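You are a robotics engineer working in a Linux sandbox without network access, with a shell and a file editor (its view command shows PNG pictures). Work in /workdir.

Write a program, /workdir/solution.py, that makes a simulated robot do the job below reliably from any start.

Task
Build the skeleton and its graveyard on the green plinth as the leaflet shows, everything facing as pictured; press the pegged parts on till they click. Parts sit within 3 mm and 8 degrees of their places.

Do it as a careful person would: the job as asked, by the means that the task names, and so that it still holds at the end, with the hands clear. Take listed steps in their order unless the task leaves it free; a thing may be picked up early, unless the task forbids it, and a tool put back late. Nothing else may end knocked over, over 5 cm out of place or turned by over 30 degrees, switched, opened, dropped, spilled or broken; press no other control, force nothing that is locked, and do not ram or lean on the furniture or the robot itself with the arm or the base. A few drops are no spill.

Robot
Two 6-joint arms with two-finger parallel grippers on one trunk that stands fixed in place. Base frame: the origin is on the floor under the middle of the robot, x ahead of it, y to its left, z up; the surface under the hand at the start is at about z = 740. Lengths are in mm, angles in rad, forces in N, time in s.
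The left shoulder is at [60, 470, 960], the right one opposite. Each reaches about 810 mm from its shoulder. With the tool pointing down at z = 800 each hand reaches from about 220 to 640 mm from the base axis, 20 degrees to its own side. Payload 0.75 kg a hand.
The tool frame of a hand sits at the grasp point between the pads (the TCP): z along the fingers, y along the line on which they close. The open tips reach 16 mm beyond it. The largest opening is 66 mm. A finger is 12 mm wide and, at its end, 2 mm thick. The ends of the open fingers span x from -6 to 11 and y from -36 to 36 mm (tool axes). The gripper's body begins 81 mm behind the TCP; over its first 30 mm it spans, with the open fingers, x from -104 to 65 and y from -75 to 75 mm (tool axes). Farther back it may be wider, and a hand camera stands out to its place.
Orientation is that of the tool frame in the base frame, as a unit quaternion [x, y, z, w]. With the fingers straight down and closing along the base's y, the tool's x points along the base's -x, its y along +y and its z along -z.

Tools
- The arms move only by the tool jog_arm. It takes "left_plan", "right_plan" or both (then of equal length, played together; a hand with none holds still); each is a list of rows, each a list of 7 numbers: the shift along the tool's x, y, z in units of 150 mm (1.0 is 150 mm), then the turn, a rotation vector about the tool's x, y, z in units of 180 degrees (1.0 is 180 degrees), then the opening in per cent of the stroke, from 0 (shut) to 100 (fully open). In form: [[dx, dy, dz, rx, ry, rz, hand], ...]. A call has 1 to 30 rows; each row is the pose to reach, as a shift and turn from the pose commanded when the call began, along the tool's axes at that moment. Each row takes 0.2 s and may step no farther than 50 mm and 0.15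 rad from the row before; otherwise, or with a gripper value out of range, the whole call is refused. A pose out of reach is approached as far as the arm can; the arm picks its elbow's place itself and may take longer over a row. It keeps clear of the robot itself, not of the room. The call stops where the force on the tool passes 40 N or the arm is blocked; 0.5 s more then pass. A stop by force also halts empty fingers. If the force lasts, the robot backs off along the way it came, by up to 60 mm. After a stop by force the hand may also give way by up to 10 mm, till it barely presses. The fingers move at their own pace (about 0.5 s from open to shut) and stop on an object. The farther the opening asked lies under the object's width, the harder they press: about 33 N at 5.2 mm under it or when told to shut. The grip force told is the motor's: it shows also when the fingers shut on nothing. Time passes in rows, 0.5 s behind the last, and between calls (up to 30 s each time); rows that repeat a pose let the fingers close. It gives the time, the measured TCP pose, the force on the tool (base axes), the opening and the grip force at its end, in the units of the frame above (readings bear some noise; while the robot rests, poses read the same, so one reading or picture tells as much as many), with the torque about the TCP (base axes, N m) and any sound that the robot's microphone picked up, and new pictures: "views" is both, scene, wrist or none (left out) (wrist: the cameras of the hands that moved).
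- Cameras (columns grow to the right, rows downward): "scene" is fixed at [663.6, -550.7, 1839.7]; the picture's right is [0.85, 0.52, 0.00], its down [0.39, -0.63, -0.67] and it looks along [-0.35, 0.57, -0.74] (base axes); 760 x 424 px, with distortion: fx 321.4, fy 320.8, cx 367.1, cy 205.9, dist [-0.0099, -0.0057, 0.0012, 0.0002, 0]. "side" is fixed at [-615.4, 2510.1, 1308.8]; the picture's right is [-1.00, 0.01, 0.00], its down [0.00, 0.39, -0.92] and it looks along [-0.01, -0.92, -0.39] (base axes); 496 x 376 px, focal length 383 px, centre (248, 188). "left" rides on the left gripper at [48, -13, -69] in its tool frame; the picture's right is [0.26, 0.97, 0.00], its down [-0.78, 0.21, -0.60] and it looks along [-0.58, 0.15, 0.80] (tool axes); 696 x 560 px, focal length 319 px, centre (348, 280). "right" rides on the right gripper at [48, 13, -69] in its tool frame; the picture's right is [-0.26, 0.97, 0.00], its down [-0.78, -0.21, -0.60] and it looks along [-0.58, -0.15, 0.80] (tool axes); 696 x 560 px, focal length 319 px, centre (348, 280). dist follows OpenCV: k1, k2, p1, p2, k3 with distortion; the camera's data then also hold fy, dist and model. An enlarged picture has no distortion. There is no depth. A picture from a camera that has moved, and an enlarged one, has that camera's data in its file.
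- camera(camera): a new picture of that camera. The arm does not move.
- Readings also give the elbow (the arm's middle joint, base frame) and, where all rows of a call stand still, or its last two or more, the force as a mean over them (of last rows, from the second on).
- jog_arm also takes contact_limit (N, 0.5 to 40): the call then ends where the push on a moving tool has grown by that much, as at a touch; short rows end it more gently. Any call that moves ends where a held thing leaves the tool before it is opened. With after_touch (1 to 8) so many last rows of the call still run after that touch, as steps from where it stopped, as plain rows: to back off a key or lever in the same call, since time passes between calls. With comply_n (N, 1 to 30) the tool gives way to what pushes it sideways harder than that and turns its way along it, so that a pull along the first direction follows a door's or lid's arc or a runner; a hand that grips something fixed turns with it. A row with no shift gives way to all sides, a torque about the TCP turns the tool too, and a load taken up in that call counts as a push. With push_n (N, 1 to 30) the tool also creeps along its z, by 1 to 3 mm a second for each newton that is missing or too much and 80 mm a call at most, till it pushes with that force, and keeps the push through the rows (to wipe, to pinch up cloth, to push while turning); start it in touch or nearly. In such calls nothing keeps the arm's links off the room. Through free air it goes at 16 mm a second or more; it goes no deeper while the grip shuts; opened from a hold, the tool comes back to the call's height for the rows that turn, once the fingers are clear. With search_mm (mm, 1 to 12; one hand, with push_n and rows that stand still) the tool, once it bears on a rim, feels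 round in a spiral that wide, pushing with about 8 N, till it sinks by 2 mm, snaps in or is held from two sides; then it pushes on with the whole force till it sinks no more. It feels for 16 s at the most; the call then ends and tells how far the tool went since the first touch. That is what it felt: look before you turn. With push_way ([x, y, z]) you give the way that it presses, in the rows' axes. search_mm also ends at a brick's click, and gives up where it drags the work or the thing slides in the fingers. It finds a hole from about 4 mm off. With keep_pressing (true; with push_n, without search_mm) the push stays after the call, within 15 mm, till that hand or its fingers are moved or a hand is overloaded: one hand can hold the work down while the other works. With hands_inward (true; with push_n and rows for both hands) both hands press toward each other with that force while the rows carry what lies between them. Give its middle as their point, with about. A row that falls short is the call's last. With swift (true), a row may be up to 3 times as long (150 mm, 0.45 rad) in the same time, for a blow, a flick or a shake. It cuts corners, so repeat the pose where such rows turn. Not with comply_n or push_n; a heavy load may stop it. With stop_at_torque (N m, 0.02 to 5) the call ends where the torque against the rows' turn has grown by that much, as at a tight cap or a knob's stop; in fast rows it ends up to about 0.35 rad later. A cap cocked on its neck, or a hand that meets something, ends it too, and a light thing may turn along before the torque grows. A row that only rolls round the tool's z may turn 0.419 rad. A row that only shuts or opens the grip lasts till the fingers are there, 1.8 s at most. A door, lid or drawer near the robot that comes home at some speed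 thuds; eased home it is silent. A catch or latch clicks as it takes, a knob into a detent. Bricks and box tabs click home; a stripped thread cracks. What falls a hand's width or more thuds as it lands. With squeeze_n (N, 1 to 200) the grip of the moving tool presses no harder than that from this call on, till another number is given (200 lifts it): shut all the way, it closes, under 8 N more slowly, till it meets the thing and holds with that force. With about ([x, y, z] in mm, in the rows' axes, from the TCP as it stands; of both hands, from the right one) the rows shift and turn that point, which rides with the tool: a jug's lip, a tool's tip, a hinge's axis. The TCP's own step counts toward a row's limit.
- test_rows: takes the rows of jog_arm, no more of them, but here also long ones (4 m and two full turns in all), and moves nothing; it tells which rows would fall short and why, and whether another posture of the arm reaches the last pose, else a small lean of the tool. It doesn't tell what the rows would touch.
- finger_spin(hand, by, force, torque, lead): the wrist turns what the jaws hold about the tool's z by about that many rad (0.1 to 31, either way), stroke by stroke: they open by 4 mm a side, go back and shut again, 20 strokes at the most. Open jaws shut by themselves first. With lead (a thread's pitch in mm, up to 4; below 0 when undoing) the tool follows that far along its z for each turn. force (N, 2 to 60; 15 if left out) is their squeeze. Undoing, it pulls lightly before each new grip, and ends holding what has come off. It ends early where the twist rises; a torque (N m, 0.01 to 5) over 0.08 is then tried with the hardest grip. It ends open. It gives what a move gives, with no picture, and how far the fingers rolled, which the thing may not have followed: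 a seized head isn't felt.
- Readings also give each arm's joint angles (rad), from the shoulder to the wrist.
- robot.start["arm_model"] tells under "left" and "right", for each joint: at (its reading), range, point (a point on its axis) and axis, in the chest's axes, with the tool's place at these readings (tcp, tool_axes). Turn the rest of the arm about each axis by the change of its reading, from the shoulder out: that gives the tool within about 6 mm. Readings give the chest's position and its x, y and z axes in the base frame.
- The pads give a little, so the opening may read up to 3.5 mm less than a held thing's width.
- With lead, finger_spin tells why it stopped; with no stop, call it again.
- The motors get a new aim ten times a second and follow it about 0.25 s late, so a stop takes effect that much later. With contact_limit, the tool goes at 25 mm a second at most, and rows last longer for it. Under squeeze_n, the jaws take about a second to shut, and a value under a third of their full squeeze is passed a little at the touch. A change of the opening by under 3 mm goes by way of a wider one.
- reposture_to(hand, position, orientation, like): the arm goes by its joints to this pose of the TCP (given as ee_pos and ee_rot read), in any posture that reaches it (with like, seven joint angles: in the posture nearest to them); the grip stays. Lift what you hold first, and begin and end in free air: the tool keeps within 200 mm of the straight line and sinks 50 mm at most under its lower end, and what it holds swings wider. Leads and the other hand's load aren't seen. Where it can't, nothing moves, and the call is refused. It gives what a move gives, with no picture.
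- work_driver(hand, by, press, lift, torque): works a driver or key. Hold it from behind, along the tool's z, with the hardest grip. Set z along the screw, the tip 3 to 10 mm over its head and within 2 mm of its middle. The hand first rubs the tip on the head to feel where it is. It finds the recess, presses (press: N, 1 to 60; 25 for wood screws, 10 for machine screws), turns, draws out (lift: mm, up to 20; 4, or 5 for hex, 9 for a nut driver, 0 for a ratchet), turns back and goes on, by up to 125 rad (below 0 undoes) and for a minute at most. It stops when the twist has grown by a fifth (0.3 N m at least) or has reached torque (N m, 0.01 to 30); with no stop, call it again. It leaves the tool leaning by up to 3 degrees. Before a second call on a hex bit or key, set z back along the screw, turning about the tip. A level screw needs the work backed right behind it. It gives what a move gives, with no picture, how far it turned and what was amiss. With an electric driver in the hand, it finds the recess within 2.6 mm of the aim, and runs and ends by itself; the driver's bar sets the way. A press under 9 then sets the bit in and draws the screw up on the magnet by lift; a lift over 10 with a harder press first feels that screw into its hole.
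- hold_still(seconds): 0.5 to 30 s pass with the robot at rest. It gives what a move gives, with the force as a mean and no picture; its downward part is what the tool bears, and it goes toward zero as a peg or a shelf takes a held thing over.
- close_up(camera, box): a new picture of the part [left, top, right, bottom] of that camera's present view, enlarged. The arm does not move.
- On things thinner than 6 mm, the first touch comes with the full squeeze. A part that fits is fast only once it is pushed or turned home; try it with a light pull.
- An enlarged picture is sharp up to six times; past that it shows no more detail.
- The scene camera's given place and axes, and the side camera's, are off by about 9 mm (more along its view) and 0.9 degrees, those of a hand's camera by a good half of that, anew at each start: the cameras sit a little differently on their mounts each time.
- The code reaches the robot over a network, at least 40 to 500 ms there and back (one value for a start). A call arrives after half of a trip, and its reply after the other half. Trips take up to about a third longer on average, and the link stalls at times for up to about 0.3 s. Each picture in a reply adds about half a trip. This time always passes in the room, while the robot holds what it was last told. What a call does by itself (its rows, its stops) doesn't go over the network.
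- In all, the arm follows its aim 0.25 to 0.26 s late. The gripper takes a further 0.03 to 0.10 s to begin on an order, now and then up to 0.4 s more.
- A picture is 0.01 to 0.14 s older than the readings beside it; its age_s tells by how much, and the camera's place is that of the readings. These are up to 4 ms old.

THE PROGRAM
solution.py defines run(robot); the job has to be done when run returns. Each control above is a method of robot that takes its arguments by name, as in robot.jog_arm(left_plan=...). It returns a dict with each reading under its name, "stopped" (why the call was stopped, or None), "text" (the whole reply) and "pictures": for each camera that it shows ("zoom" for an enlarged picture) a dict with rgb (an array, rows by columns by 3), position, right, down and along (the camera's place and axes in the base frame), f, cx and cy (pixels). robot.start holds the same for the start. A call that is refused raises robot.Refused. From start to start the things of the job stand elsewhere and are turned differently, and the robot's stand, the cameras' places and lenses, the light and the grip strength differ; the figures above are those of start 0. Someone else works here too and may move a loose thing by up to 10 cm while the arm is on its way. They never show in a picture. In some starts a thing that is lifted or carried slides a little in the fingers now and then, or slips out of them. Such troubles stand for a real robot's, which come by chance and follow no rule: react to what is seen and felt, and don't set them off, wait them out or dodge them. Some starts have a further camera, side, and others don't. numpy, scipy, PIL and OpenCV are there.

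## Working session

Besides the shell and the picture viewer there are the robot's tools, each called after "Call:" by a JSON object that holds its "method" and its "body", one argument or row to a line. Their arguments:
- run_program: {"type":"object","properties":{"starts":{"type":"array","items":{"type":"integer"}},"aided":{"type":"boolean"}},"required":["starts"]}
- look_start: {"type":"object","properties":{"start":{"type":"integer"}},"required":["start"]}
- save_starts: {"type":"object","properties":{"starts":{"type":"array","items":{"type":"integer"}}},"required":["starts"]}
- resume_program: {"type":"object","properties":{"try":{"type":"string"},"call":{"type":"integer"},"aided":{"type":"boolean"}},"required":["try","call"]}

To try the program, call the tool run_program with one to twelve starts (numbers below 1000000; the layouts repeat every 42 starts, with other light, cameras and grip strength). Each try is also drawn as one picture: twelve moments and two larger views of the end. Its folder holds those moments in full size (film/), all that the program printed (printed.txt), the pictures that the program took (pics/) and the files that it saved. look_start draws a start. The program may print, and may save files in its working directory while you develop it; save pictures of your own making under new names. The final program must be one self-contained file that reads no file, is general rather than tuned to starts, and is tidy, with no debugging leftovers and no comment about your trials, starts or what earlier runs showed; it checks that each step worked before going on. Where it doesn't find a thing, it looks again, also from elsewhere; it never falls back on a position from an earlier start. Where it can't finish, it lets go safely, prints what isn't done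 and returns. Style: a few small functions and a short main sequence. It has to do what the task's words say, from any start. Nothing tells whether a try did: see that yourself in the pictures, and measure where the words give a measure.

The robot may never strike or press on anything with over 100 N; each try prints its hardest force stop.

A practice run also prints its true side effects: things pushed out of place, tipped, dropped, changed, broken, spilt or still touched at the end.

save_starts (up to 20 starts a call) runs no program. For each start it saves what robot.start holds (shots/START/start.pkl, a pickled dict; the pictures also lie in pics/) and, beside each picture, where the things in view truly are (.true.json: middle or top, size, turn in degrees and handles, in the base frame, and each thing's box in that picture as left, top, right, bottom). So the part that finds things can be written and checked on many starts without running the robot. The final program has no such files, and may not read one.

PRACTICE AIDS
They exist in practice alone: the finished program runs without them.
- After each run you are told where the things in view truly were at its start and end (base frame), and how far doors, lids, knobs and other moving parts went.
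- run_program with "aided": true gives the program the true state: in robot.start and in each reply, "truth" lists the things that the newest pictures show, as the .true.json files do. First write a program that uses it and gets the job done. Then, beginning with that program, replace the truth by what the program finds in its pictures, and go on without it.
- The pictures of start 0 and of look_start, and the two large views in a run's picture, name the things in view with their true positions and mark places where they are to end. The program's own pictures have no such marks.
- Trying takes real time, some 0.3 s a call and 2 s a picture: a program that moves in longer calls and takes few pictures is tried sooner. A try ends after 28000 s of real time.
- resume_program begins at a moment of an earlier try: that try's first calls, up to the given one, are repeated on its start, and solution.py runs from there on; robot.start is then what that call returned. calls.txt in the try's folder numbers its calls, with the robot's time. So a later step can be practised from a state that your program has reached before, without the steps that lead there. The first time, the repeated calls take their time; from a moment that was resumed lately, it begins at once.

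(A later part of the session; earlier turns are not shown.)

```bash
cd /workdir; cp -r src old/src7; wc -l src/*.py; cat src/h_hands.py
```

```text
   264 src/a_geo.py
   106 src/b_models.py
   156 src/c_vision.py
   358 src/d_arm.py
   100 src/e_survey.py
   226 src/f_plan.py
   236 src/g_find.py
   424 src/h_hands.py
   118 src/i_main.py
    14 src/y_dev.py
  2002 total


# ---------------------------------------------------------------- taking and setting down

def locate(table, arm, thing):
    """Measures where a thing that rests on the table is, with all that it bears."""
    borne = table.borne_by(thing)
    view = close_look(arm, np.concatenate([part.corners for part in borne]), 60)
    if thing.name in TOPS:
        fit = track(view, joined(borne, thing.T), thing.T, 25, STANDING, table.others(*borne))
    else:
        fit = recognise(table, view, thing, thing.turned(thing.T), 25)
    log('  locate', thing.name, fit.score, fit.length / thing.shape.radius, twist(inv(thing.T) @ fit.T) * D)
    arm.robot.note('fit', name=thing.name, T=fit.T)  # DEV
    if fit.score < 0.45 or fit.length < 2 * thing.shape.radius:
        raise Lost(thing)
    thing.put(rested(table, view, thing, fit.T))


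def locate_held(arm, part):
    """Measures where the part that the other hand holds is."""
    giver, view = arm.other, close_look(arm, part.corners, 40)
    swung = [giver.tool @ pose(PAD, Y * angle) @ pose(-PAD) @ part.place for angle in rad(np.arange(-24, 25, 8))]
    fit = search(view, part.shape, swung, 15, TUMBLED, [hand(giver.tool, giver.width + 3)], view.camera[:3, :2].T, keep=10, blur=5)[0]
    log('  locate held', part.name, fit.score, fit.length / part.shape.radius, twist(inv(part.T) @ fit.T) * D)
    arm.robot.note('fit', name=part.name, T=fit.T)  # DEV
    if fit.score < 0.35:
        raise Lost(part)
    part.put(inv(giver.tool) @ fit.T, giver)


def sighted(table, arm, part, T):
    """The part's pose as the hand's camera sees it, near T."""
    things = [*table.others(part), hand(arm.other.tool, arm.other.width + 3)]
    things = [Thing(other.shape, T @ inv(part.T) @ other.T) for other in things]
    view = close_look(arm, apply(T, part.shape.corners), 18)
    fit = search(view, part.shape, [T], 4, STANDING if upright(T) else (4, 4, 4, 0.03, 0.03, 0.03), things, keep=3, blur=5)[0]
    log('  sighted', part.name, fit.score, twist(inv(T) @ fit.T) * D)
    arm.robot.note('fit', name=part.name, T=fit.T)  # DEV
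    if fit.score < 0.33:
        raise Lost(part)
    return lowered(view, fit.T, (apply(fit.T, part.shape.middle) - part.middle)[2])


def pinched(H, grasp):
    """The part's pose H in the hand, once the pads have centred and squared it."""
    off = twist(pose(-PAD) @ H @ grasp.T @ pose(PAD)) * [1, 0, 1, 0, 1, 0]
    return nudged(pose(PAD), off) @ pose(-PAD) @ inv(grasp.T)


def take(table, part, arm, grasp, goal=None):
    """Grips the part and lifts it a little, or takes it over from the other hand; the goal is a seat that the grasp suits."""
    arm.opening, arm.grasp, arm.goal, planned = grasp.opening, grasp, goal, part.T @ grasp.T
    offered = part.base is arm.other
    arm.travel(planned @ pose(-Z * ((110 if part.name == 'plinth' else 65) + 15 * (table.setbacks % 3))))
    if offered:
        locate_held(arm, part)
    else:
        locate(table, arm, part.stack[-1])
    moved = twist(inv(planned) @ part.T @ grasp.T)
    if norm(moved[:3]) > 18 or norm(moved[3:]) > rad(12):
        raise Trouble(f'the {part.name} stands otherwise than was thought')
    T = sighted(table, arm, part, part.T)
    arm.move(T @ grasp.T @ pose(-Z * 24), 2)
    T = sighted(table, arm, part, T)
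    low = not (offered or upright(T))
    arm.move(raised(T, -1.5 * low) @ grasp.T, 1, pace=10, free=not low)
    H = pinched(inv(arm.tool) @ T, grasp)
    arm.grip(0)
    log('  width', arm.width, grasp.width, twist(H @ grasp.T)[:3])
    if abs(arm.width - grasp.width + 1.5) > 3.5:
        table.shunned.append(planned)
        raise Lost(part)
    arm.held, arm.origin = part, T
    part.put(H, arm)
    if offered:
        let_go(arm.other)
    else:
        arm.move(raised(arm.tool, 8 if part.name == 'plinth' else 18), pace=4, free=False)


def let_go(arm):
    arm.held = None
    arm.grip(min(OPEN, arm.grasp.width + 8))
    arm.move(arm.tool @ pose(-Z * 45), pace=10, free=False)


def low_way(table, arm, goal):
    """Joint readings that carry the held part over the goal, as low as the things on the way allow."""
    part, start = arm.held, level(arm.held.T)
    turn, shift = twist(inv(start) @ goal)[5], goal[:3, 3] - start[:3, 3]
    for height, angle, lag in product((8, 35, 60, 85), (turn, turn - 2 * np.pi * np.sign(turn)), (1, 0.5, 2)):
        shares = eased(max(norm(shift) / 10, abs(angle) / 0.07, 1))
        poses = [pose(shift * s + Z * height) @ start @ pose(turn=Z * angle * s ** lag) @ inv(part.place) for s in [0, *shares]]
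        path = arm.line(arm.tool, poses[0], 8) + [arm.aim(T) for T in poses]
        if (min(slack(arm.side, T) for T in poses) > 0.04 and abs(np.diff(path, axis=0)).max() < 0.5
                and gap(np.concatenate([apply(T, arm.points) for T in poses]), table.others(part)) > 10 and arm.allows(path)):
            log('  low way', height, angle, lag)
            return path


def set_down(table, arm, goal):
    """Puts the held part down on the table at the goal."""
    part = arm.held
    path = low_way(table, arm, goal) if part.name == 'plinth' else None
    if path:
        arm.follow(path, free=False)
    else:
        arm.travel(raised(goal, 14) @ inv(part.place))
    arm.move(raised(goal, 7) @ inv(part.place), 1.5, pace=8)
    arm.move(raised(goal, -2.5) @ inv(part.place), pace=2, free=False)
    log('  set down', twist(inv(goal) @ part.T) * D)
    part.put(goal)
    let_go(arm)


def free_goals(table, part, reserved=()):
    """Goals on the mat, off the part's place: upright and best facing forward if it can stand, and as it lies if it has fallen."""
    forward_facing = [T[:3, 0] for T in part.alike(flat(0, 0, 0, FORWARD))]
    goals = [(T, cost + 1 - max(forward_facing @ T[:3, 0])) for T, cost in table.spots(part, np.eye(4), reserved) if part.name in PEGGED]
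    goals += [(T, cost + 5) for T, cost in table.spots(part, part.T, reserved) if not upright(T)]
    return [(T, cost) for T, cost in goals if apart(part.T, T, 50) > 30]


def ferry(table, part, goals, limit=np.inf):
    """Takes a part to one of the goals on the table; tells whether a hand could."""
    plan = table.plan(part, table_grasps(part), goals, limit) if goals else None
    if plan:
        arm, grasp, goal = plan
        take(table, part, arm, grasp)
        set_down(table, arm, goal)
    return bool(plan)


def make_room(table, part):
    """Takes one of the loose parts away from round a part that no hand can get at."""
    zone = Thing(Shape([drum(170, 170, 0, 80)], step=50), level(part.T))
    loose = [thing for thing in table.others(part) if thing.name in PEGGED and not thing.base and gap(thing.middle[None], [zone]) < 0]
    loose.sort(key=lambda thing: norm(thing.middle - part.middle))
    if not any(ferry(table, thing, free_goals(table, thing, [zone])) for thing in loose):
        raise Trouble(f'no hand can get at the {part.name}')


def hand_over(table, part, seats):
    """Picks a fallen part up and passes it to the other hand, which stands it up or keeps it for its seat; tells whether it could."""
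    stands = part.name in PEGGED
    goals = [T for y in (200, -200) for T, _ in table.spots(part, np.eye(4), near=(330, y))[:8:2]] if stands else seats[:2]
    table.park(*table.arms)
    if part.base in table.arms:
        givers = [Hold(0, part.base, part.base.grasp._replace(T=inv(part.place)), part.T)]
    else:
        givers = table.holds(part, table_grasps(part), [part.T])
    plan = table.plan_handover(part, givers, goals)
    if not plan:
        return False
    giver, taker, meeting = plan
    if not giver.arm.held:
        take(table, part, giver.arm, giver.grasp)
    giver.arm.travel(meeting @ inv(part.place))
    take(table, part, taker.arm, taker.grasp, None if stands else taker.T)
    taker.arm.origin = taker.T
    table.park(giver.arm)
    if stands:
        set_down(table, taker.arm, taker.T)
    return True


# ---------------------------------------------------------------- fitting a part to its seat

def watching_pose(table, watcher, worker, seat, entry):
    """A pose from which the free arm's camera sees the seat well, from another side than the working hand's."""
    things, joint = table.others(worker.held), apply(seat, Z * entry)
    low = seat @ pose(Z * entry) @ inv(worker.held.place) if worker.held else worker.tool
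    blocks, busy = [*things, DECK, hand(low, worker.width + 4)], worker.body(raised(low, -entry)) + worker.body(raised(low, 35))
    marks = apply(seat, np.r_[box(16, 16, 2, entry + 2), rim(16, 16, entry + 12)])
    own, ranked = unit(joint - (low @ worker.nominal)[:3, 3]), []
    for distance, slope, azimuth in product((210, 270, 340, 420), rad([45, 60, 72]), rad(np.arange(0, 360, 15))):
        way = slanted(azimuth, slope)
        eye = joint - way * distance
        if norm(eye - SHOULDER[watcher.side]) < 720 and way[1] * watcher.outward < 0.1 and gap(eye[None], [DECK], 40) > 39:
            hidden = np.any([t.shape.hides(apply(inv(t.T), marks), apply(inv(t.T), eye)) for t in blocks], axis=0)
            hidden = hidden.mean() + DECK.shape.hides(apply(inv(DECK.T), marks - Z * 45), apply(inv(DECK.T), eye)).mean() / 3
            tried = sum(way @ other > 0.93 for other in table.tried)
            ranked.append((distance / 200 + 4 * hidden + 3 * (own @ way) ** 2 - slope + 2 * tried, distance, way, azimuth))
    for cost, distance, way, azimuth in sorted(ranked, key=FIRST):
        poses = [tool_looking_at(watcher, joint, distance, way, azimuth + roll) for roll in rad(np.arange(0, 360, 30))]
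        for T in sorted(poses, key=lambda T: abs(joints(watcher.side, T)[[3, 5]]).sum()):
            points = apply(T, hand_points(OPEN))
            if (slack(watcher.side, T) > 0.12 and room(points - Z * 18, things) > 11 and gap(points, things) > 25
                    and elbow_room(T, things) > 20 and room(points, [DECK, *table.neighbours, *table.leaflets]) > 11
                    and gap(watcher.limb(T), busy, 41) > 40 and watcher.way(T, 12)):
                log('  watch', cost, distance, way, joints(watcher.side, T))
                table.tried.append(way)
                return T
    raise Trouble('no hand can watch the seat')


class Fitting:
    """A held part near its seat, as the cameras of both hands see it."""

    def __init__(self, table, arm, base, seat):
        self.table, self.arm, self.watcher, self.part = table, arm, arm.other, arm.held
        self.base, self.seat, self.entry = base, seat, ENTRY[arm.held.name]
        self.built = table.borne_by(base.stack[-1])
        self.bases, self.model, self.inside = {arm: base.T}, joined(self.built, base.T), False

    @property
    def offset(self):
        """The part's pose in the frame of its seat."""
        return inv(self.bases[self.arm] @ self.seat) @ self.part.T

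    @property
    def point(self):
        return self.part.T[:3, 3]

    @property
    def height(self):
        return self.offset[2, 3]

    def within(self, height, aside):
        """Whether the part has clicked, or is so near to its seat."""
        return self.arm.clicked or (-2.5 < self.height < height and norm(self.offset[:2, 3]) < aside)

    def tool_at(self, height):
        return self.bases[self.arm] @ self.seat @ pose(Z * height) @ inv(self.part.place)

    def miss(self, height):
        """The shift, in the base's axes, that brings the part to that height over its seat."""
        return apply(self.bases[self.arm] @ self.seat, Z * height) - self.point

    def hover(self, height):
        if norm(twist(self.offset)[3:]) > rad(1.5) or norm(self.miss(height)) > 7:
            self.arm.move(self.tool_at(height + 1), pace=3)
        for _ in range(4):
            if not -1 < self.height - height < 1.5:
                self.arm.nudge(self.point, self.miss(height), [0, 1, 4])

    def aim(self):
        """Moves sideways till the shoulder alone would lower the part into the mouth of its seat."""
        for k in range(7):
            miss, fall = self.miss(self.entry - 0.5), self.arm.levers(self.point)[:, 1]
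            miss -= fall * miss[2] / fall[2]
            if norm(miss) < 0.5 + 0.08 * k:
                break
            self.arm.nudge(self.point, 0.85 * miss, [0, 4])
        log('    aimed', k, self.offset[:3, 3], norm(miss))

    def dip(self):
        """Lowers the part by the shoulder, with a few newtons at most."""
        arm, lever = self.arm, -self.arm.levers(self.point)[2, 1]
        for force in (0, 4, 6, 8):
            command, lead = arm.command.copy(), max(force * lever / STIFFNESS[1], (self.height - self.entry + 2.5) / lever)
            command[1] = arm.q[1] + arm.bias[1] + arm.band[1] + lead
            arm.ramp(command)
            log('    dip', force, self.offset[:3, 3])
            if self.height < self.entry - 2.2 or arm.clicked:
                break

    def peck(self):
        """One try at the mouth of the seat."""
        self.hover(self.entry + 2.5)
        self.aim()
        self.measure()
        if norm(twist(self.offset)[3:]) < rad(7):
            self.aim()
            self.dip()
            self.inside = self.within(self.entry - 2.2, 3)
            self.measure()

    def press(self):
        """Pushes the part home, a pegged one till it clicks."""
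        arm, pegged = self.arm, self.part.name in PEGGED
        if not arm.clicked:
            arm.nudge(self.point, self.miss(0), [0, 1, 4], free=False)
        for force in (2, 4, 6, 8, 11, 14, 17):
            if arm.clicked or (not pegged and force > 2 and self.height < 0.9) or self.height < -3 or norm(self.offset[:2, 3]) > 4:
                break
            arm.push(self.point, -Z * force)
            log('    press', force, twist(self.offset) * D, arm.force, arm.width)
        arm.push(self.point, 0 * Z)
        if not pegged and norm(self.offset[:2, 3]) > 1.5:
            arm.nudge(self.point, 0.8 * self.miss(0), [0, 4], free=False)
            log('    eased', twist(self.offset) * D)

    def work_in(self):
        """Pecks and presses till the part is home; tells whether it is."""
        for _ in range(5):
            if self.inside:
                self.press()
                self.measure()
                if self.within(1.5, 3.5):
                    return True
            self.peck()

    def blocks(self, eye, tool):
        """What may hide the work from that hand's camera, apart from the work itself."""
        shift = self.bases[eye] @ inv(self.base.T)
        things = [Thing(thing.shape, shift @ thing.T) for thing in self.table.others(self.part, *self.built)]
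        return things + [DECK, hand(tool, self.arm.width + 3)] * (eye is self.watcher)

    def lock_on(self, eye, radius):
        """Finds the whole work roughly in a wide picture; tells whether it did."""
        guess = self.bases.setdefault(eye, self.bases[self.arm])
        view = close_look(eye, apply(guess, self.model.corners), 10 + radius)
        hidden = self.blocks(eye, self.arm.tool) + [self.part]
        fit = track(view, self.model, guess, radius, (6, 6, 6, 0.02, 0.02, 0.05), hidden, view.camera[:3, :2].T)
        log('  lock', eye.side, fit.score, fit.length, twist(inv(guess) @ fit.T) * D)
        eye.robot.note('fit', name=self.base.name, T=fit.T)  # DEV
        found = fit.score > 0.35 and fit.length > 150
        if found:
            self.bases[eye] = fit.T
        return found

    def measure(self, radius=3):
        """Finds the seat and the held part in the pictures of both hands."""
        arm, part, base = self.arm, self.part, self.base
        loose = np.array([radius / 2] * 3 + [0.015, 0.015, 0.03])
        state = Filter(np.r_[loose, 2, 0.8, 2, 0.02, 0.06, 0.02, loose])

        def poses(x):
            own, far = nudged(self.bases[arm], x), nudged(self.bases[self.watcher], x[12:])
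            held = arm.tool @ nudged(pose(PAD), x[6:]) @ pose(-PAD) @ part.place
            return own, held, far, far @ inv(own) @ held

        def find(view, j, shape, radius, things, floor):
            guess = poses(state.x)[j]
            guesses = [guess] + [arm.tool @ pinched(inv(arm.tool) @ guess, arm.grasp)] * (j == 1)
            fit = search(view, shape, guesses, radius, (3, 3, 3, 0.02, 0.02, 0.04), things, view.camera[:3, :2].T, keep=3, blur=5)[0]
            if j == 3 and fit.score < 0.5:
                swung = [poses(state.x + angle * np.eye(18)[10])[j] for angle in rad(np.arange(-30, 31, 6))]
                other = search(view, shape, swung, 12, (3, 3, 3, 0.05, 0.05, 0.05), things, axes=view.camera[:3, :2].T, keep=8, blur=5)[0]
                log('    swung', fit.score, other.score, twist(inv(guess) @ other.T) * D)
                if other.score > max(0.42, fit.score + 0.08):
                    fit, state.P[6:12, 6:12] = other, np.diag([8, 0.8, 8, 0.02, 0.3, 0.02]) ** 2
            good = fit.score > 0.33 and fit.length > 25
            good = good and state.update(lambda x: twist(inv(fit.T) @ poses(x)[j]), fit.noise(view, [floor] * 3 + [0.008] * 3))
            scores.append(f'{fit.score:.2f}' + ('' if good else '!'))  # DEV
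            if shape is not self.model: arm.robot.note('fit', j=j, name=part.name if j % 2 else base.name, T=fit.T, guess=guess, back=int(j < 2 and 2 in views))  # DEV
            return good

        def around(j, shape, k):
            """All that may hide a thing from the camera that poses j and j + 1 are for."""
            now = poses(state.x)
            built = [Thing(thing.shape, now[j] @ inv(base.T) @ thing.T) for thing in self.built if k and thing.shape is not shape]
            return blocks[j] + built + [Thing(part.shape, now[j + 1])] * (shape is not part.shape)

        views, blocks, found = {}, {}, {}
        scores = []  # DEV
        for j, eye in ((0, arm), (2, self.watcher)):
            T, held = poses(state.x)[j:j + 2]
            near = apply(T @ self.seat, box(70, 70, -25, 0))
            views[j], blocks[j] = close_look(eye, np.r_[apply(held, part.shape.corners), near], 6), self.blocks(eye, held @ inv(part.place))
            found[j] = find(views[j], j, self.model, radius, around(j, self.model, 0), 1)
            found[j] |= find(views[j], j, base.shape, 1.5, around(j, base.shape, 1), 0.2)
        for j, reach in ((2, radius + 2), (0, 2)):
            found[j + 1] = find(views[j], j + 1, part.shape, reach, around(j, part.shape, 1), 0.2)
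        self.bases[arm], held, self.bases[self.watcher], _ = poses(state.x)
        part.put(inv(arm.tool) @ held, arm)
        log('  measure', twist(self.offset) * D, 'dH', state.x[6:12] * D, 'dB', state.x[:3], state.x[12:15], *scores)
        if not (found[2] and found[3] and (found[0] or found[1])):
            raise Trouble(f'the {part.name} and its seat cannot be made out')
        if self.height < self.entry:
            arm.listen()
        self.inside = self.within(self.entry - 1.4, 1.6) or self.within(self.entry - 3.5, 3.5)

    def insert(self):
        """Brings the part over its seat and works it in, watched from one side after the other; tells whether it is in."""
        arm, watcher = self.arm, self.watcher
        arm.travel(self.tool_at(self.entry + 35 + 15 * (self.table.setbacks % 3)))
        if not self.lock_on(arm, 25):
            raise Lost(self.base.stack[-1])
        arm.move(self.tool_at(self.entry + 18), 2, pace=10)
        arm.clicked, watcher.opening = False, OPEN
        for _ in range(3):
            try:
                watcher.travel(watching_pose(self.table, watcher, arm, self.base.T @ self.seat, self.entry))
                if self.lock_on(watcher, 25):
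                    self.measure(6)
                    if self.work_in():
                        return True
            except Trouble as trouble:
                log('  TROUBLE in insert:', trouble)
                if arm.emptied or (arm.unsure or watcher.unsure) and not self.inside:
                    raise
                if arm.clicked or arm.unsure or watcher.unsure:
                    return True
        if self.inside:
            arm.move(self.tool_at(2), pace=2, free=False)
            self.press()
        return self.inside

    def check(self, eye):
        """Whether that hand's camera finds the part, let go of, in its seat."""
        self.lock_on(eye, 6)
        T = self.bases[eye] @ self.seat
        view = close_look(eye, np.r_[apply(T, self.part.shape.corners), apply(T, box(70, 70, -25, 0))], 6)
        things = [Thing(thing.shape, self.bases[eye] @ inv(self.base.T) @ thing.T) for thing in self.built]
        hidden = self.blocks(eye, self.arm.tool)
        base = track(view, self.base.shape, self.bases[eye], 4, STANDING, hidden + [Thing(self.part.shape, T)], view.camera[:3, :2].T)
        fit = search(view, self.part.shape, [base.T @ self.seat], 3, (3, 3, 3, 0.02, 0.02, 0.04), hidden + things, view.camera[:3, :2].T, 3, 5)[0]
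        off = twist(inv(base.T @ self.seat) @ fit.T)
        across = norm(np.cross(off[:3], unit(apply(inv(T), view.camera[:3, 3]))))
        log('  check', eye.side, base.score, fit.score, fit.length, across, off * D)
        self.arm.robot.note('placed', name=self.part.name, T=fit.T)  # DEV
        return fit.score > 0.33 and across < 2.5 and norm(off[3:5]) < rad(6)


def fit_in(table, arm, base, seat):
    """Puts the held part into its seat on the base."""
    part, plinth = arm.held, base.stack[-1]
    seats = [inv(base.T) @ T for T in part.alike(base.T @ seat)]
    fitting = Fitting(table, arm, base, min(seats, key=lambda T: norm(twist(inv(arm.goal) @ base.T @ T)[3:])))
    part.seats.append((seat, base))
    if not fitting.insert():
        arm.goal = None if part.name in PEGGED else arm.goal
        raise Trouble(f'the {part.name} would not go in')
    part.put(seat, base)
    plinth.put(level(fitting.bases[arm] @ inv(base.T) @ plinth.T))
    let_go(arm)
    if not (fitting.check(arm.other) or fitting.check(arm)):
        with suppress(Trouble):
            arm.other.travel(watching_pose(table, arm.other, arm, part.T, 0))
        if not fitting.check(arm.other):
            raise Lost(part)
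```

```bash
cd /workdir; cat src/i_main.py; cat dev/m10.py; cat dev/build.sh; cat dev/logw.py; cat dev/common.py; cat src/y_dev.py
```

```text
# ---------------------------------------------------------------- the job

def clear_hands(table):
    """Notes what has slipped out of the fingers, opens those that hold nothing, and takes the hands aside."""
    for arm in table.arms:
        if arm.emptied:
            table.lost.append(arm.held)
            arm.held.put(level(arm.held.T))
            arm.held = None
    for arm in table.arms:
        if not arm.held and not arm.opening:
            let_go(arm)
    table.park(*table.arms)


def put_down_loads(table):
    for arm in table.arms:
        if arm.held:
            set_down(table, arm, table.free_goal(arm))


def recover(table):
    """Gets the hands clear after a trouble, and looks for what was lost."""
    clear_hands(table)
    while table.lost:
        thing = table.lost[0]
        if thing.base in table.arms:
            put_down_loads(table)
        if thing.name in TOPS:
            find_large(table, thing, (view for _, view in tour(table, thing.T[:2, 3], 0.8 * (table.setbacks % 3 - 1))))
        else:
            find_again(table, thing)
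        table.lost = [other for other in table.lost if other is not thing]


def insist(table, step, *details):
    """Repeats a step till it tells that it is done."""
    trouble, table.tried, table.shunned, table.setbacks = None, [], [], 0
    for _ in range(16):
        try:
            if trouble:
                recover(table)
            trouble = None
            if step(table, *details):
                return
        except (Trouble, table.arms[0].robot.Refused) as error:
            log('TROUBLE', repr(error))
            trouble, table.setbacks = error, table.setbacks + 1
            table.lost += error.args if isinstance(error, Lost) else []
    raise trouble or Trouble('the tries ran out')


def bring_plinth(table):
    """Sets the plinth where both hands reach and see it well, after clearing that place."""
    put_down_loads(table)
    plinth, = table.named('plinth')
    holders = [thing for thing in table.things if thing.name in PACKED]
    stations = [flat(max(310, table.mat[0, 0] + 65) + dx, dy, TABLE, FORWARD) for dx in (0, -20) for dy in (0, 20, -20, 40, -40)]
    station = Thing(PLINTH, max(stations, key=lambda T: gap(apply(T, PLINTH.some), holders, 20)))
    off = twist(inv(station.T) @ plinth.T)
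    blockers = [thing for thing in table.things if thing.name in PEGGED and gap(thing.corners, [station]) < 15]
    if norm(off[:2]) < 20 and abs(off[5]) < rad(8):
        return True
    if blockers:
        if not any(ferry(table, thing, free_goals(table, thing, [station])) for thing in blockers):
            make_room(table, blockers[0])
    elif not ferry(table, plinth, [(station.T, 0)]):
        make_room(table, plinth)


def fetch(table, part, seats):
    """Gets the part into a hand that can take it to one of the seats, or at least to a handier place."""
    fallen = not upright(part.base.origin if part.base in table.arms else part.T)
    if fallen and not part.base and ferry(table, part, [goal for goal in free_goals(table, part) if upright(goal[0])], 12):
        return
    if fallen and hand_over(table, part, seats):
        return
    put_down_loads(table)
    limit = 5 if part.name in PEGGED and part not in table.ferried else np.inf
    plan = table.plan(part, [] if fallen else seat_grasps(part), [(T, 0) for T in seats], limit)
    if plan:
        return take(table, part, *plan)
    table.ferried.append(part)
    if table.ferried.count(part) % 3 == 0 or not ferry(table, part, free_goals(table, part)):
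        make_room(table, part)


def add_part(table, part, base, seat):
    """Takes the next step toward the part's seat on the base; tells whether it is there."""
    if part.base in table.arms and part.base.goal is not None:
        fit_in(table, part.base, base, seat)
    elif part.base is not base:
        fetch(table, part, part.alike(base.T @ seat))
    return part.base is base


def build(table, todo):
    insist(table, survey)
    insist(table, bring_plinth)
    while todo:
        name, base, seat = todo[0]
        checkpoint(table, name, todo)  # DEV
        part = next(part for part in table.named(name) if part.stack[-1].name != 'plinth')
        insist(table, add_part, part, table.named(base)[0], seat)
        todo.pop(0)


def run(robot):
    table, todo = Table(robot), list(STEPS)
    try:
        build(table, todo)
    except Exception as error:
        print(f'Stopped by {error!r}. Not built in:', ', '.join(name for name, _, _ in todo))
    for step in (clear_hands, put_down_loads, clear_hands):
        with suppress(Trouble, robot.Refused):
            step(table)

def run(robot):
    import traceback
    global survey, bring_plinth
    robot = Logged(robot); robot.t0 = _time.time()
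    robot.n = globals().get('N0', 0)
    if 'STATE' in globals():
        table, todo = restore(robot, STATE)
        survey, bring_plinth = (lambda t: 0), (lambda t: True)
    else:
        table, todo = Table(robot), list(STEPS)
    try:
        build(table, todo)
        table.park(*table.arms)
    except BaseException as e:
        log(traceback.format_exc()); print('FAILED', repr(e))
    print('left', len(todo), 'real', round(_time.time() - robot.t0))
    robot.camera(camera='scene')
#!/bin/bash
# usage: build.sh main.py [run label]
cd /workdir; cat src/[a-y]_*.py dev/logw.py dev/common.py $1 > solution.py
if [ -n "$2" ]; then (cd dev; python - $2 $3 <<'P' >> ../solution.py
import sys,pickle,base64
from rl import load
st=[kw for n,kw,r in load(sys.argv[1]) if n=='note' and kw['what']=='state' and (kw['label']==sys.argv[2] or str(kw['n'])==sys.argv[2])][-1]
print('resume at call',st['n'],file=sys.stderr)
print("N0=%d"%st["n"])
print("import base64\nSTATE=_pk.loads(base64.b64decode(%r))"%base64.b64encode(pickle.dumps(st['state'])))
P
); fi
python -m py_compile solution.py && rm -rf __pycache__ && wc -l solution.py
import pickle as _pk, cv2 as _cv2, time as _time
class Logged:
    """Development wrapper: records every call and reply."""
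    def __init__(s,robot):
        s._r=robot; s.start=robot.start; s.Refused=robot.Refused; s._f=open('log.pkl','wb'); s.n=0; s._put('start',{},robot.start)
    def _put(s,name,kw,r):
        q=dict(r); q['pictures']={c:{**p,'rgb':_cv2.imencode('.jpg',p['rgb'],[_cv2.IMWRITE_JPEG_QUALITY,97,_cv2.IMWRITE_JPEG_SAMPLING_FACTOR,_cv2.IMWRITE_JPEG_SAMPLING_FACTOR_444])[1]} for c,p in r.get('pictures',{}).items()}
        _pk.dump((name,kw,q),s._f); s._f.flush()
    def note(s,what,**kw):
        _pk.dump(('note',dict(what=what,**kw),{}),s._f); s._f.flush()
    def __getattr__(s,name):
        def call(**kw):
            if _time.time()-s.t0>5200 and name!='camera': raise KeyboardInterrupt('time')
            r=getattr(s._r,name)(**kw); s.n+=1; s._put(name,kw,r); return r
        return call

def things(reply):
    t = reply['truth']
    return t['things'] if isinstance(t, dict) else t

def true_pose(t):
    return flat(*t['centre'][:2], t['foot_top_z'][0], rad(t['yaw']))

NAMES = {'gravestone': 'gravestone', 'grave cross': 'cross', 'picket fence': 'fence', 'toy candle': 'candle', 'top hat': 'hat', 'leg bone': 'leg', 'graveyard plinth': 'plinth',
         'arm bone': 'arm', 'backbone': 'backbone', 'pelvis': 'pelvis', 'ribcage': 'ribcage', 'grinning skull': 'skull', 'raven': 'raven', 'grinning pumpkin': 'pumpkin'}

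def checkpoint(table, label, todo):
    robot = table.arms[0].robot
    arms = [(a.command, a.bias, a.band, a.unsure, a.opening, a.nominal) for a in table.arms]
    th = [(t.name, t.place, table.things.index(t.base) if t.base else None) for t in table.things]
    cal = table.arms[0].calibration
    robot.note('state', label=label, n=robot.n, state=(cal.x, cal.P, arms, th, table.mat, len(todo)))
    log('=====', label.upper(), 'call', robot.n, 'real', round(_time.time() - robot.t0))

def restore(robot, state):
    x, P, arms, th, mat, left = state
    robot.start['pictures'] = {s: robot.camera(camera=s)['pictures'][s] for s in ('left', 'right')}
    table = Table(robot); table.lay_out(mat)
    cal = table.arms[0].calibration; cal.x, cal.P = x, P
    for a, s in zip(table.arms, arms): a.command, a.bias, a.band, a.unsure, a.opening, a.nominal = s
    table.things = [Part(n, T) for n, T, _ in th]
    for t, (_, _, b) in zip(table.things, th):
        if b is not None: t.base = table.things[b]
    robot.note('cal', x=cal.x, P=cal.P)
    return table, STEPS[len(STEPS) - left:]


_out = open('out.txt', 'w')
np.set_printoptions(precision=1, suppress=True, linewidth=220)


def log(*a):
    print(*[round(float(x), 2) if isinstance(x, (float, np.floating)) else x for x in a], file=_out, flush=True)


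def said(reply):
    return ' | '.join(l for l in reply['text'].split('\n') if l and not l.startswith(('left_', 'right_', 'chest', 'clock')))[:400]

D = np.array([1, 1, 1, 57.3, 57.3, 57.3])
```

```bash
cd /workdir; cat src/a_geo.py src/b_models.py
```

```text
from collections import namedtuple
from contextlib import suppress
from copy import copy
from functools import cached_property
from heapq import heappop, heappush
from itertools import chain, count, islice, product
from operator import itemgetter

import cv2
import numpy as np
from numpy import radians as rad
from numpy.linalg import inv, norm
from scipy.spatial import ConvexHull
from scipy.spatial.distance import cdist
from scipy.spatial.transform import Rotation

TABLE = 740.0
X, Y, Z = np.eye(3)
FIRST = itemgetter(0)


class Trouble(Exception):
    """A step did not go as planned."""


class Lost(Trouble):
    """A thing is not where it was thought to be."""


class Missing(Exception):
    """A thing is nowhere to be seen."""


# ---------------------------------------------------------------- poses (4 x 4 matrices)

def pose(shift=(0, 0, 0), turn=(0, 0, 0)):
    T = np.eye(4)
    T[:3, :3] = cv2.Rodrigues(np.array(turn, float))[0]
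    T[:3, 3] = shift
    return T


def flat(x, y, z, yaw=0.0):
    return pose((x, y, z), Z * yaw)


def twist(T):
    return np.r_[T[:3, 3], Rotation.from_matrix(T[:3, :3]).as_rotvec()]


def apart(A, B, lever):
    """How far two poses are apart, a turn counting as on that lever."""
    return norm(twist(inv(A) @ B) * np.repeat([1, lever], 3))


def nudged(T, step):
    return T @ pose(step[:3], step[3:6])


def apply(T, points):
    return np.asarray(points) @ T[:3, :3].T + T[:3, 3]


def unit(v):
    return v / norm(v, axis=-1, keepdims=True)


def heading(T):
    return np.arctan2(T[1, 0] - T[0, 1], T[0, 0] + T[1, 1])


def level(T):
    return flat(*T[:2, 3], TABLE, heading(T))


def raised(T, height):
    return pose(Z * height) @ T


def upright(T):
    return T[2, 2] > 0.99


def swing(a, b):
    """The shortest turn from the direction a to the direction b."""
    return pose(turn=unit(np.cross(a, b) + X * 1e-9) * np.arccos(np.clip(a @ b, -1, 1)))


DOWN = pose(turn=Y * np.pi)


# ---------------------------------------------------------------- shapes made of convex solids

def box(x, y, z0, z1, at=(0, 0)):
    corners = ((-1, -1), (1, -1), (1, 1), (-1, 1))
    return np.array([[at[0] + i * x / 2, at[1] + j * y / 2, z] for z in (z0, z1) for i, j in corners], float)


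def ring(r, z, at=(0, 0), n=24):
    a = np.arange(n) * 2 * np.pi / n
    return np.c_[np.c_[np.cos(a), np.sin(a)] * r + at, np.full(n, z)]


def drum(r0, r1, z0, z1, at=(0, 0), n=24):
    return np.r_[ring(r0, z0, at, n), ring(r1, z1, at, n)]


def disc(radii, z, edge):
    """A round or oval disc with a rounded edge."""
    return np.concatenate([ring(np.array(radii) - edge * (1 - np.cos(a)), z + edge * np.sin(a), n=28)
                           for a in rad([-80, -40, 0, 40, 80])])


def peg(width, z0, z1, at=(0, 0), bevel=1.4):
    return np.r_[box(width, width, z0, z1 - bevel, at), box(width - 2 * bevel, width - 2 * bevel, z1, z1, at)]


def tab(x, y, depth):
    return np.r_[box(x, y, 1 - depth, 1), rim(x - 2, y - 2, -depth)]


def block(x, y, z0, z1, at=(0, 0), r=2.0):
    """A box with rounded upright edges."""
    return np.concatenate([drum(r, r, z0, z1, corner[:2], 12) for corner in rim(x - 2 * r, y - 2 * r, 0, at)])


def ball(centre, radii, lean=0.0):
    n = int(np.clip(40 * np.max(radii) ** 0.7, 40, 320))
    k = np.arange(n) + 0.5
    z = 1 - 2 * k / n
    s = np.sqrt(1 - z * z)
    sphere = np.c_[s * np.cos(2.39996 * k), s * np.sin(2.39996 * k), z] * (1 + 2 / n)
    return apply(pose(centre, Y * rad(lean)), sphere * radii)


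def rod(a, b, r, r1=None):
    return np.r_[ball(a, r), ball(b, r1 or r)]


def bone(*joints):
    """A piece of a flat-sided bone round the circles (x, z, radius)."""
    return np.concatenate([ball((x, 0, z), r) for x, z, r in joints]).clip([-99, -4, -99], [99, 4, 99])


def plate(half, thickness, at=(0, 0)):
    """A flat solid from the right half of its outline in x and z."""
    return np.array([[at[0] + s * x, at[1] + t * thickness / 2, z] for x, z in half for s in (-1, 1) for t in (-1, 1)])


def spun(solid, count):
    return [apply(pose(turn=Z * 2 * np.pi * k / count), solid) for k in range(count)]


def mirrored(*solids):
    return [V * [s, 1, 1] for V in solids for s in (1, -1)]


def rim(x, y, z, at=(0, 0)):
    return box(x, y, z, z, at)[:4]


class Shape:
    """Convex solids, and the rims of holes in their tops, with points sampled along all edges."""

    def __init__(self, solids, rims=(), step=1.5):
        self.solids, self.rims, self.planes, edges = solids, rims, [], []
        self.corners = np.concatenate([*solids, *rims])
        first = 0
        for k, V in enumerate(solids):
            hull = ConvexHull(V)
            faces = hull.equations
            self.planes.append(faces[np.unique(faces.round(5), axis=0, return_index=True)[1]])
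            for f, (ends, beside) in enumerate(zip(hull.simplices + first, hull.neighbors)):
                edges += [[ends[i - 1], ends[i - 2], k, *faces[f, :3], *faces[g, :3]] for i, g in enumerate(beside)
                          if g > f and faces[f, :3] @ faces[g, :3] < 0.99999]
            first += len(V)
        for loop in rims:
            out = unit(np.cross(loop, np.roll(loop, -1, axis=0)).sum(0))
            edges += [[first + i, first + (i + 1) % len(loop), -1, *out, *out] for i in range(len(loop))]
            first += len(loop)
        edges = np.array(edges)
        start, end = self.corners[edges[:, :2].astype(int).T]
        length = norm(end - start, axis=1)
        count = np.ceil(length / step).astype(int)
        i = np.repeat(np.arange(len(count)), count)
        along = np.concatenate([(np.arange(n) + 0.5) / n for n in count])[:, None]
        self.idx, self.t = edges[i, :2].astype(int), along  # DEV
        self.points, self.tangents = start[i] + along * (end - start)[i], unit(end - start)[i]
        self.lengths, self.owner, self.sides = (length / count)[i], edges[i, 2], edges[i, 3:].reshape(-1, 2, 3)
        self.sharp = (self.sides.prod(1).sum(1) < 0.72) | (self.owner < 0)
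        self.some = self.points[np.searchsorted(np.cumsum(self.lengths), np.linspace(0, self.lengths.sum(), 250, endpoint=False))]
        self.low, self.high = self.corners.min(0), self.corners.max(0)
        self.middle, self.radius = (self.low + self.high) / 2, norm(self.high - self.low) / 2
        self.bounds = [((V.min(0) + V.max(0)) / 2, norm(np.ptp(V, axis=0)) / 2) for V in solids]

    def hides(self, points, eye, margin=-0.05, owner=-1):
        """Which of the points the shape hides from the eye."""
        hidden, rays = np.zeros(len(points), bool), eye - points
        ways = unit(rays)
        for k, (faces, (centre, radius)) in enumerate(zip(self.planes, self.bounds)):
            to = centre - points
            near = (to * to).sum(1) - (to * ways).sum(1) ** 2 < (radius + margin + 1) ** 2
            i = np.flatnonzero(near & ~hidden & (owner != k))
            rate = rays[i] @ faces[:, :3].T + 1e-9
            t = (margin - points[i] @ faces[:, :3].T - faces[:, 3]) / rate
            hidden[i] = np.where(rate < 0, t, 0).max(1, initial=0) < np.where(rate > 0, t, 1).min(1, initial=1)
        return hidden

    def visible(self, eye):
        """The edge points that show from the eye, and how clearly: soft outlines before the shape itself are faint."""
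        facing = np.einsum('nsk,nk->ns', self.sides, eye - self.points) > 0
        i = np.flatnonzero((facing[:, 0] != facing[:, 1]) | (facing[:, 0] & self.sharp))
        i = i[~self.hides(self.points[i], eye, owner=self.owner[i])]
        faint = ~self.sharp[i] & self.hides(self.points[i], 2 * self.points[i] - eye, owner=self.owner[i])
        return i, np.where(faint, 0.3, 1)

    def distance(self, points):
        """About how far the points lie outside the shape."""
        return np.min([(points @ faces[:, :3].T + faces[:, 3]).max(1) for faces in self.planes], axis=0)

    @cached_property
    def undersides(self):
        """The directions that can point down while the shape is at rest, the steadiest first."""
        centre = np.average([V.mean(0) for V in self.solids], 0, [ConvexHull(V).volume for V in self.solids])
        faces = ConvexHull(self.corners).equations
        ways, heights = faces[:, :3], -faces[:, :3] @ centre - faces[:, 3]
        steady = ((centre + ways * heights[:, None]) @ ways.T + faces[:, 3]).max(1) < 0.15
        return ways[steady][np.argsort(heights[steady])]

    def laid(self, T, place):
        """The shape turned as at T, with its middle over the place and its lowest point at that height."""
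        return pose(place - np.r_[apply(T, self.middle)[:2], apply(T, self.corners)[:, 2].min()]) @ T


class Thing:
    """A shape at a pose in the base frame."""

    def __init__(self, shape, T):
        self.shape, self.T = shape, T

    @property
    def middle(self):
        return apply(self.T, self.shape.middle)

    @property
    def corners(self):
        return apply(self.T, self.shape.corners)


def joined(things, T):
    """The things as one shape, in the frame T."""
    solids, rims = ([apply(inv(T) @ thing.T, V) for thing in things for V in getattr(thing.shape, kind)] for kind in ('solids', 'rims'))
    return Shape(solids, rims, step=2.5)


def gap(points, things, limit=30.0):
    """How near the points come to any of the things, if nearer than the limit."""
    low, high, least = points.min(0), points.max(0), limit
    for thing in things:
        if norm(thing.middle - thing.middle.clip(low, high)) < thing.shape.radius + limit:
            local = apply(inv(thing.T), points)
            near = local[((local > thing.shape.low - limit) & (local < thing.shape.high + limit)).all(1)]
            least = thing.shape.distance(near).min(initial=least)
    return least


# ---------------------------------------------------------------- the kit

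TOMB = 53.3
TAB = tab(23.4, 5.4, 9)
SHAPES = dict(
    plinth=Shape([np.r_[box(190, 114, 0, 13), box(174, 130, 0, 13)], box(71.4, 49, 13, 17.2, (0, 19)), box(65.7, 44.9, 16, 43, (0, 19)),
                  box(68.1, 46.1, 43, TOMB, (0, 19)), peg(10, TOMB, 61.2, (0, 26)), peg(8, 13, 20.7, (-66, -6))],
                 [*mirrored(rim(24.2, 6.2, 13, (66, 42)), rim(24.2, 6.2, 13, (66, -52)), rim(6.2, 10.2, TOMB, (15, 5))),
                  ring(6.4, 13, (66, -6))], step=2.5),
    tray=Shape([box(132, 124, 0, 12)], [*[rim(6.3, 24.6, 12, at) for at in product((48, -7), (38, -38))], ring(6.4, 12, (-50, 0))], step=3),
    rack=Shape([box(24, 143, 0, 40)], [rim(9.3 + np.sign(y), 6.4, 40, (-5, y)) for y in (-56.5, -18.8, 18.8, 56.5)], step=3),
    gravestone=Shape([plate([(19, 0), (19, 38.4), (16.1, 45.8), (7.7, 52)], 8), peg(5.3, 52, 58), TAB],
                     [apply(pose((0, -4, 33), X * np.pi / 2), ring(r, 0, (x, 0))) for r, x in (((6.4, 8.4), 0), (2, -3), (2, 3))]),
    cross=Shape([box(30, 8, 0, 6.4), box(10.7, 8, 6.4, 63), box(38, 8, 38.8, 49.3),
                 apply(pose((0, 0, 44), X * np.pi / 2), drum(12, 12, -2.5, 2.5)), TAB]),
    fence=Shape([box(48, 6, 0, 5), box(48, 6, 22, 26), TAB,
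                 *[plate([(2, 5), (2, 31), (0.2, 36)], 6, (x, 0)) for x in range(-20, 21, 10)]]),
    candle=Shape([drum(6, 6, -9, 32.2), ball((0, 0, 38.4), (2.9, 2.9, 6.4))]),
    hat=Shape([drum(18.8, 18.8, 0, 2.3), drum(12.2, 13.4, 2.3, 26), drum(12.8, 12.8, 2.3, 8.2)]),
    leg=Shape([bone((0, 5.4, 5.5)), bone((2, 5.5, 4.4), (34, 9, 3.8)), bone((34.4, 9.4, 5.3)), bone((37.6, 4.5, 4.9)),
               bone((36.3, 4, 3.8), (40.4, -30, 3.3)), bone((40.5, -30.1, 4.3)), bone((41, -35.7, 4.4), (55.5, -36.8, 3.6)),
               tab(9.8, 5.7, 9.3)]),
    arm=Shape([bone((0, 5.9, 5.4)), bone((2, 5.8, 4.4), (11.9, 4.3, 4.3)), bone((13, 3.9, 5)), bone((12.9, 3, 3.8), (16.6, -30, 3.2)),
               bone((16.3, -30, 4.4)), bone((16, -29.9, 3.6), (42, -21.4, 2.8)), bone((42.6, -21.1, 4.3)), tab(7.9, 5.7, 10.6),
               *[bone((43.5, -20.5, 1.5), (x, z, 1.5)) for x, z in ((46, -11.4), (52.8, -14.3), (54.7, -18.7), (53.8, -23.1))]]),
    backbone=Shape([*[ball((0, 0, 3.6 + k * 7.6), (9.8, 9.8, 4.1)).clip([-99, -99, 0], [99, 99, 29.5]) for k in range(4)],
                    peg(8.1, 29, 36), drum(6.9, 6.9, 1, 28)]),
    pelvis=Shape([block(20, 18.3, 0, 17, r=3), peg(8, 17, 24),
                  *mirrored(ball((18.4, 0, 16.4), (7.8, 4.9, 10.8)), np.r_[ball((17.1, 0, 8.6), 3.6), ball((7.9, 0, 5.1), (4, 7.8, 4.8))])]),
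    ribcage=Shape([drum(9.5, 9.5, 0, 44), peg(8.1, 44, 51), *mirrored(box(14.9, 14.9, 28.3, 41.7, (34, 0))),
                   *[rod((0, s * 11, 40.1), (u * 23.8, 0, 39.2), 3.1) for s in (1, -1) for u in (1, -1)],
                   *spun(rod((0, 12.8, 12.2), (0, 12, 38.3), 3.2), 2), disc((19.4, 14), 13.9, 2), disc((22.8, 16.3), 20.4, 2),
                   disc((23.4, 16.5), 28, 2), disc((20.6, 14.6), 33.1, 2)], mirrored(rim(6.7, 8.6, 41.7, (34, 0)))),
    skull=Shape([drum(9.4, 9.4, 0, 25), ball((0, 0.3, 40.5), (19.8, 24.5, 19.8)).clip(None, 59.4),
                 np.r_[drum(4.6, 4.6, 59, 63.7, n=12), ring(3.3, 65, n=12)], drum(9.1, 9.1, 5, 13.6, (0, -17.2)),
                 ball((0, -13.4, 23.9), (12.9, 11.1, 11.3)),
                 *mirrored(rod((13.4, -18.5, 37), (2.1, -22.3, 35.6), 2.9), rod((14.3, -18.2, 23.5), (16.2, -2, 23.9), 3.8, 2.3),
                           rod((12.6, -4.9, 19.9), (12.1, -6.7, 6.7), 2.5), rod((12.1, -6.7, 6.7), (1.8, -21.3, 2.7), 2.5))]),
    raven=Shape([drum(8, 8, 0, 6.8), ball((-1.1, 0, 16.6), (13.3, 7.7, 6.9), 45), ball((-6.9, 0, 28.9), 5.5),
                 rod((-11.9, 0, 28.8), (-18.9, 0, 28.3), 2, 0.4), rod((6.2, 0, 12.2), (15.6, 0, 9.1), 4.2, 2.1)]),
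    pumpkin=Shape([*spun(ball((7.3, 0, 11), (9.5, 9.4, 11.1)), 8), drum(2.3, 2, 22, 29),
                   *mirrored(plate([(3.2, 13.2), (0.1, 18.2)], 8, (5.4, -12.2))), plate([(9, 8.8), (5.4, 5.4)], 8, (0, -12.3))]))
PLINTH = SHAPES['plinth']
TRAY, RACK = SHAPES['tray'], SHAPES['rack']  # DEV

FORWARD = -np.pi / 2
STEPS = [  # the part, what it goes on, and its seat there
    ('fence', 'plinth', flat(-66, -52, 13)), ('fence', 'plinth', flat(66, -52, 13)), ('cross', 'plinth', flat(66, 42, 13)),
    ('gravestone', 'plinth', flat(-66, 42, 13)), ('candle', 'plinth', flat(66, -6, 13)), ('pumpkin', 'plinth', flat(-66, -6, 13)),
    ('raven', 'gravestone', flat(0, 0, 52)), ('pelvis', 'plinth', flat(0, 26, TOMB)), ('leg', 'plinth', flat(-15, 5, TOMB, FORWARD)),
    ('leg', 'plinth', flat(15, 5, TOMB, FORWARD)), ('backbone', 'pelvis', flat(0, 0, 17)), ('ribcage', 'backbone', flat(0, 0, 29)),
    ('arm', 'ribcage', flat(-34, 0, 41.7, FORWARD)), ('arm', 'ribcage', flat(34, 0, 41.7, FORWARD)),
    ('skull', 'ribcage', flat(0, 0, 44)), ('hat', 'skull', flat(0, 0, 59.4))]
PACKED = dict(  # what stands in the tray and hangs on the rack
    tray=[('gravestone', flat(48, 38, 12, FORWARD)), ('cross', flat(48, -38, 12, FORWARD)), ('candle', flat(-50, 0, 12)),
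          *[('fence', flat(-7, y, 12, FORWARD)) for y in (38, -38)]],
    rack=[*[('arm', flat(-5.5, y, 40.8, np.pi) @ pose(turn=Y * rad(4))) for y in (-56.5, -18.8)],
          *[('leg', flat(-5, y, 40, np.pi)) for y in (18.8, 56.5)]])
PEGGED = ('pumpkin', 'raven', 'pelvis', 'backbone', 'ribcage', 'skull', 'hat')  # these stand about loose, and click on
ALIKE = dict(fence=2, cross=2, candle=12, pelvis=2, backbone=4, ribcage=2, hat=12)  # turns that look the same
ENTRY = dict(fence=9, cross=9, gravestone=9, candle=9.5, pumpkin=7.5, raven=6, pelvis=8, leg=9.3, backbone=7, ribcage=7, arm=10.5,
             skull=7, hat=6)  # how far a part slides into its seat


class Part(Thing):
    """A thing of the kit; while it sits on a base, it goes where that goes."""

    def __init__(self, name, place=None, base=None):
        self.name, self.shape, self.place, self.base = name, SHAPES[name], place, base
        self.seats = [(place, base)] if base else []  # where it has been or is to go, and may have slipped into

    def __repr__(self):
        return self.name

    @property
    def T(self):
        return self.base.T @ self.place if self.base else self.place

    @property
    def stack(self):
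        """The part and all that bears it."""
        return [self, *self.base.stack] if self.base else [self]

    def put(self, place, base=None):
        self.place, self.base = place, base

    def alike(self, T):
        count = ALIKE.get(self.name, 1)
        return [T @ pose(turn=Z * 2 * np.pi * k / count) for k in range(count)]

    def turned(self, T):
        """The pose T turned about the upright, in steps that are fine enough for a search."""
        span = 2 * np.pi / (ALIKE.get(self.name, 1) if upright(T) else 1)
        count = int(np.ceil(span * np.clip(self.shape.radius / 4, 5, 12))) if span > 1 else 1
        pivot = T[:3, 3] if upright(T) else apply(T, self.shape.middle)
        return [flat(*pivot, yaw) @ pose(-pivot) @ T for yaw in span * (np.arange(count) - count // 2) / count]

    def rests(self):
        """The attitudes in which the part may end after a fall."""
        downs, count = [], 8 if self.name == 'pumpkin' else ALIKE.get(self.name, 1)
        for down in self.shape.undersides:
            if all(twin @ other < 0.96 for other in downs for twin in spun(down, count)):
                downs.append(down)
        return [swing(down, -Z) for down in downs]
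```

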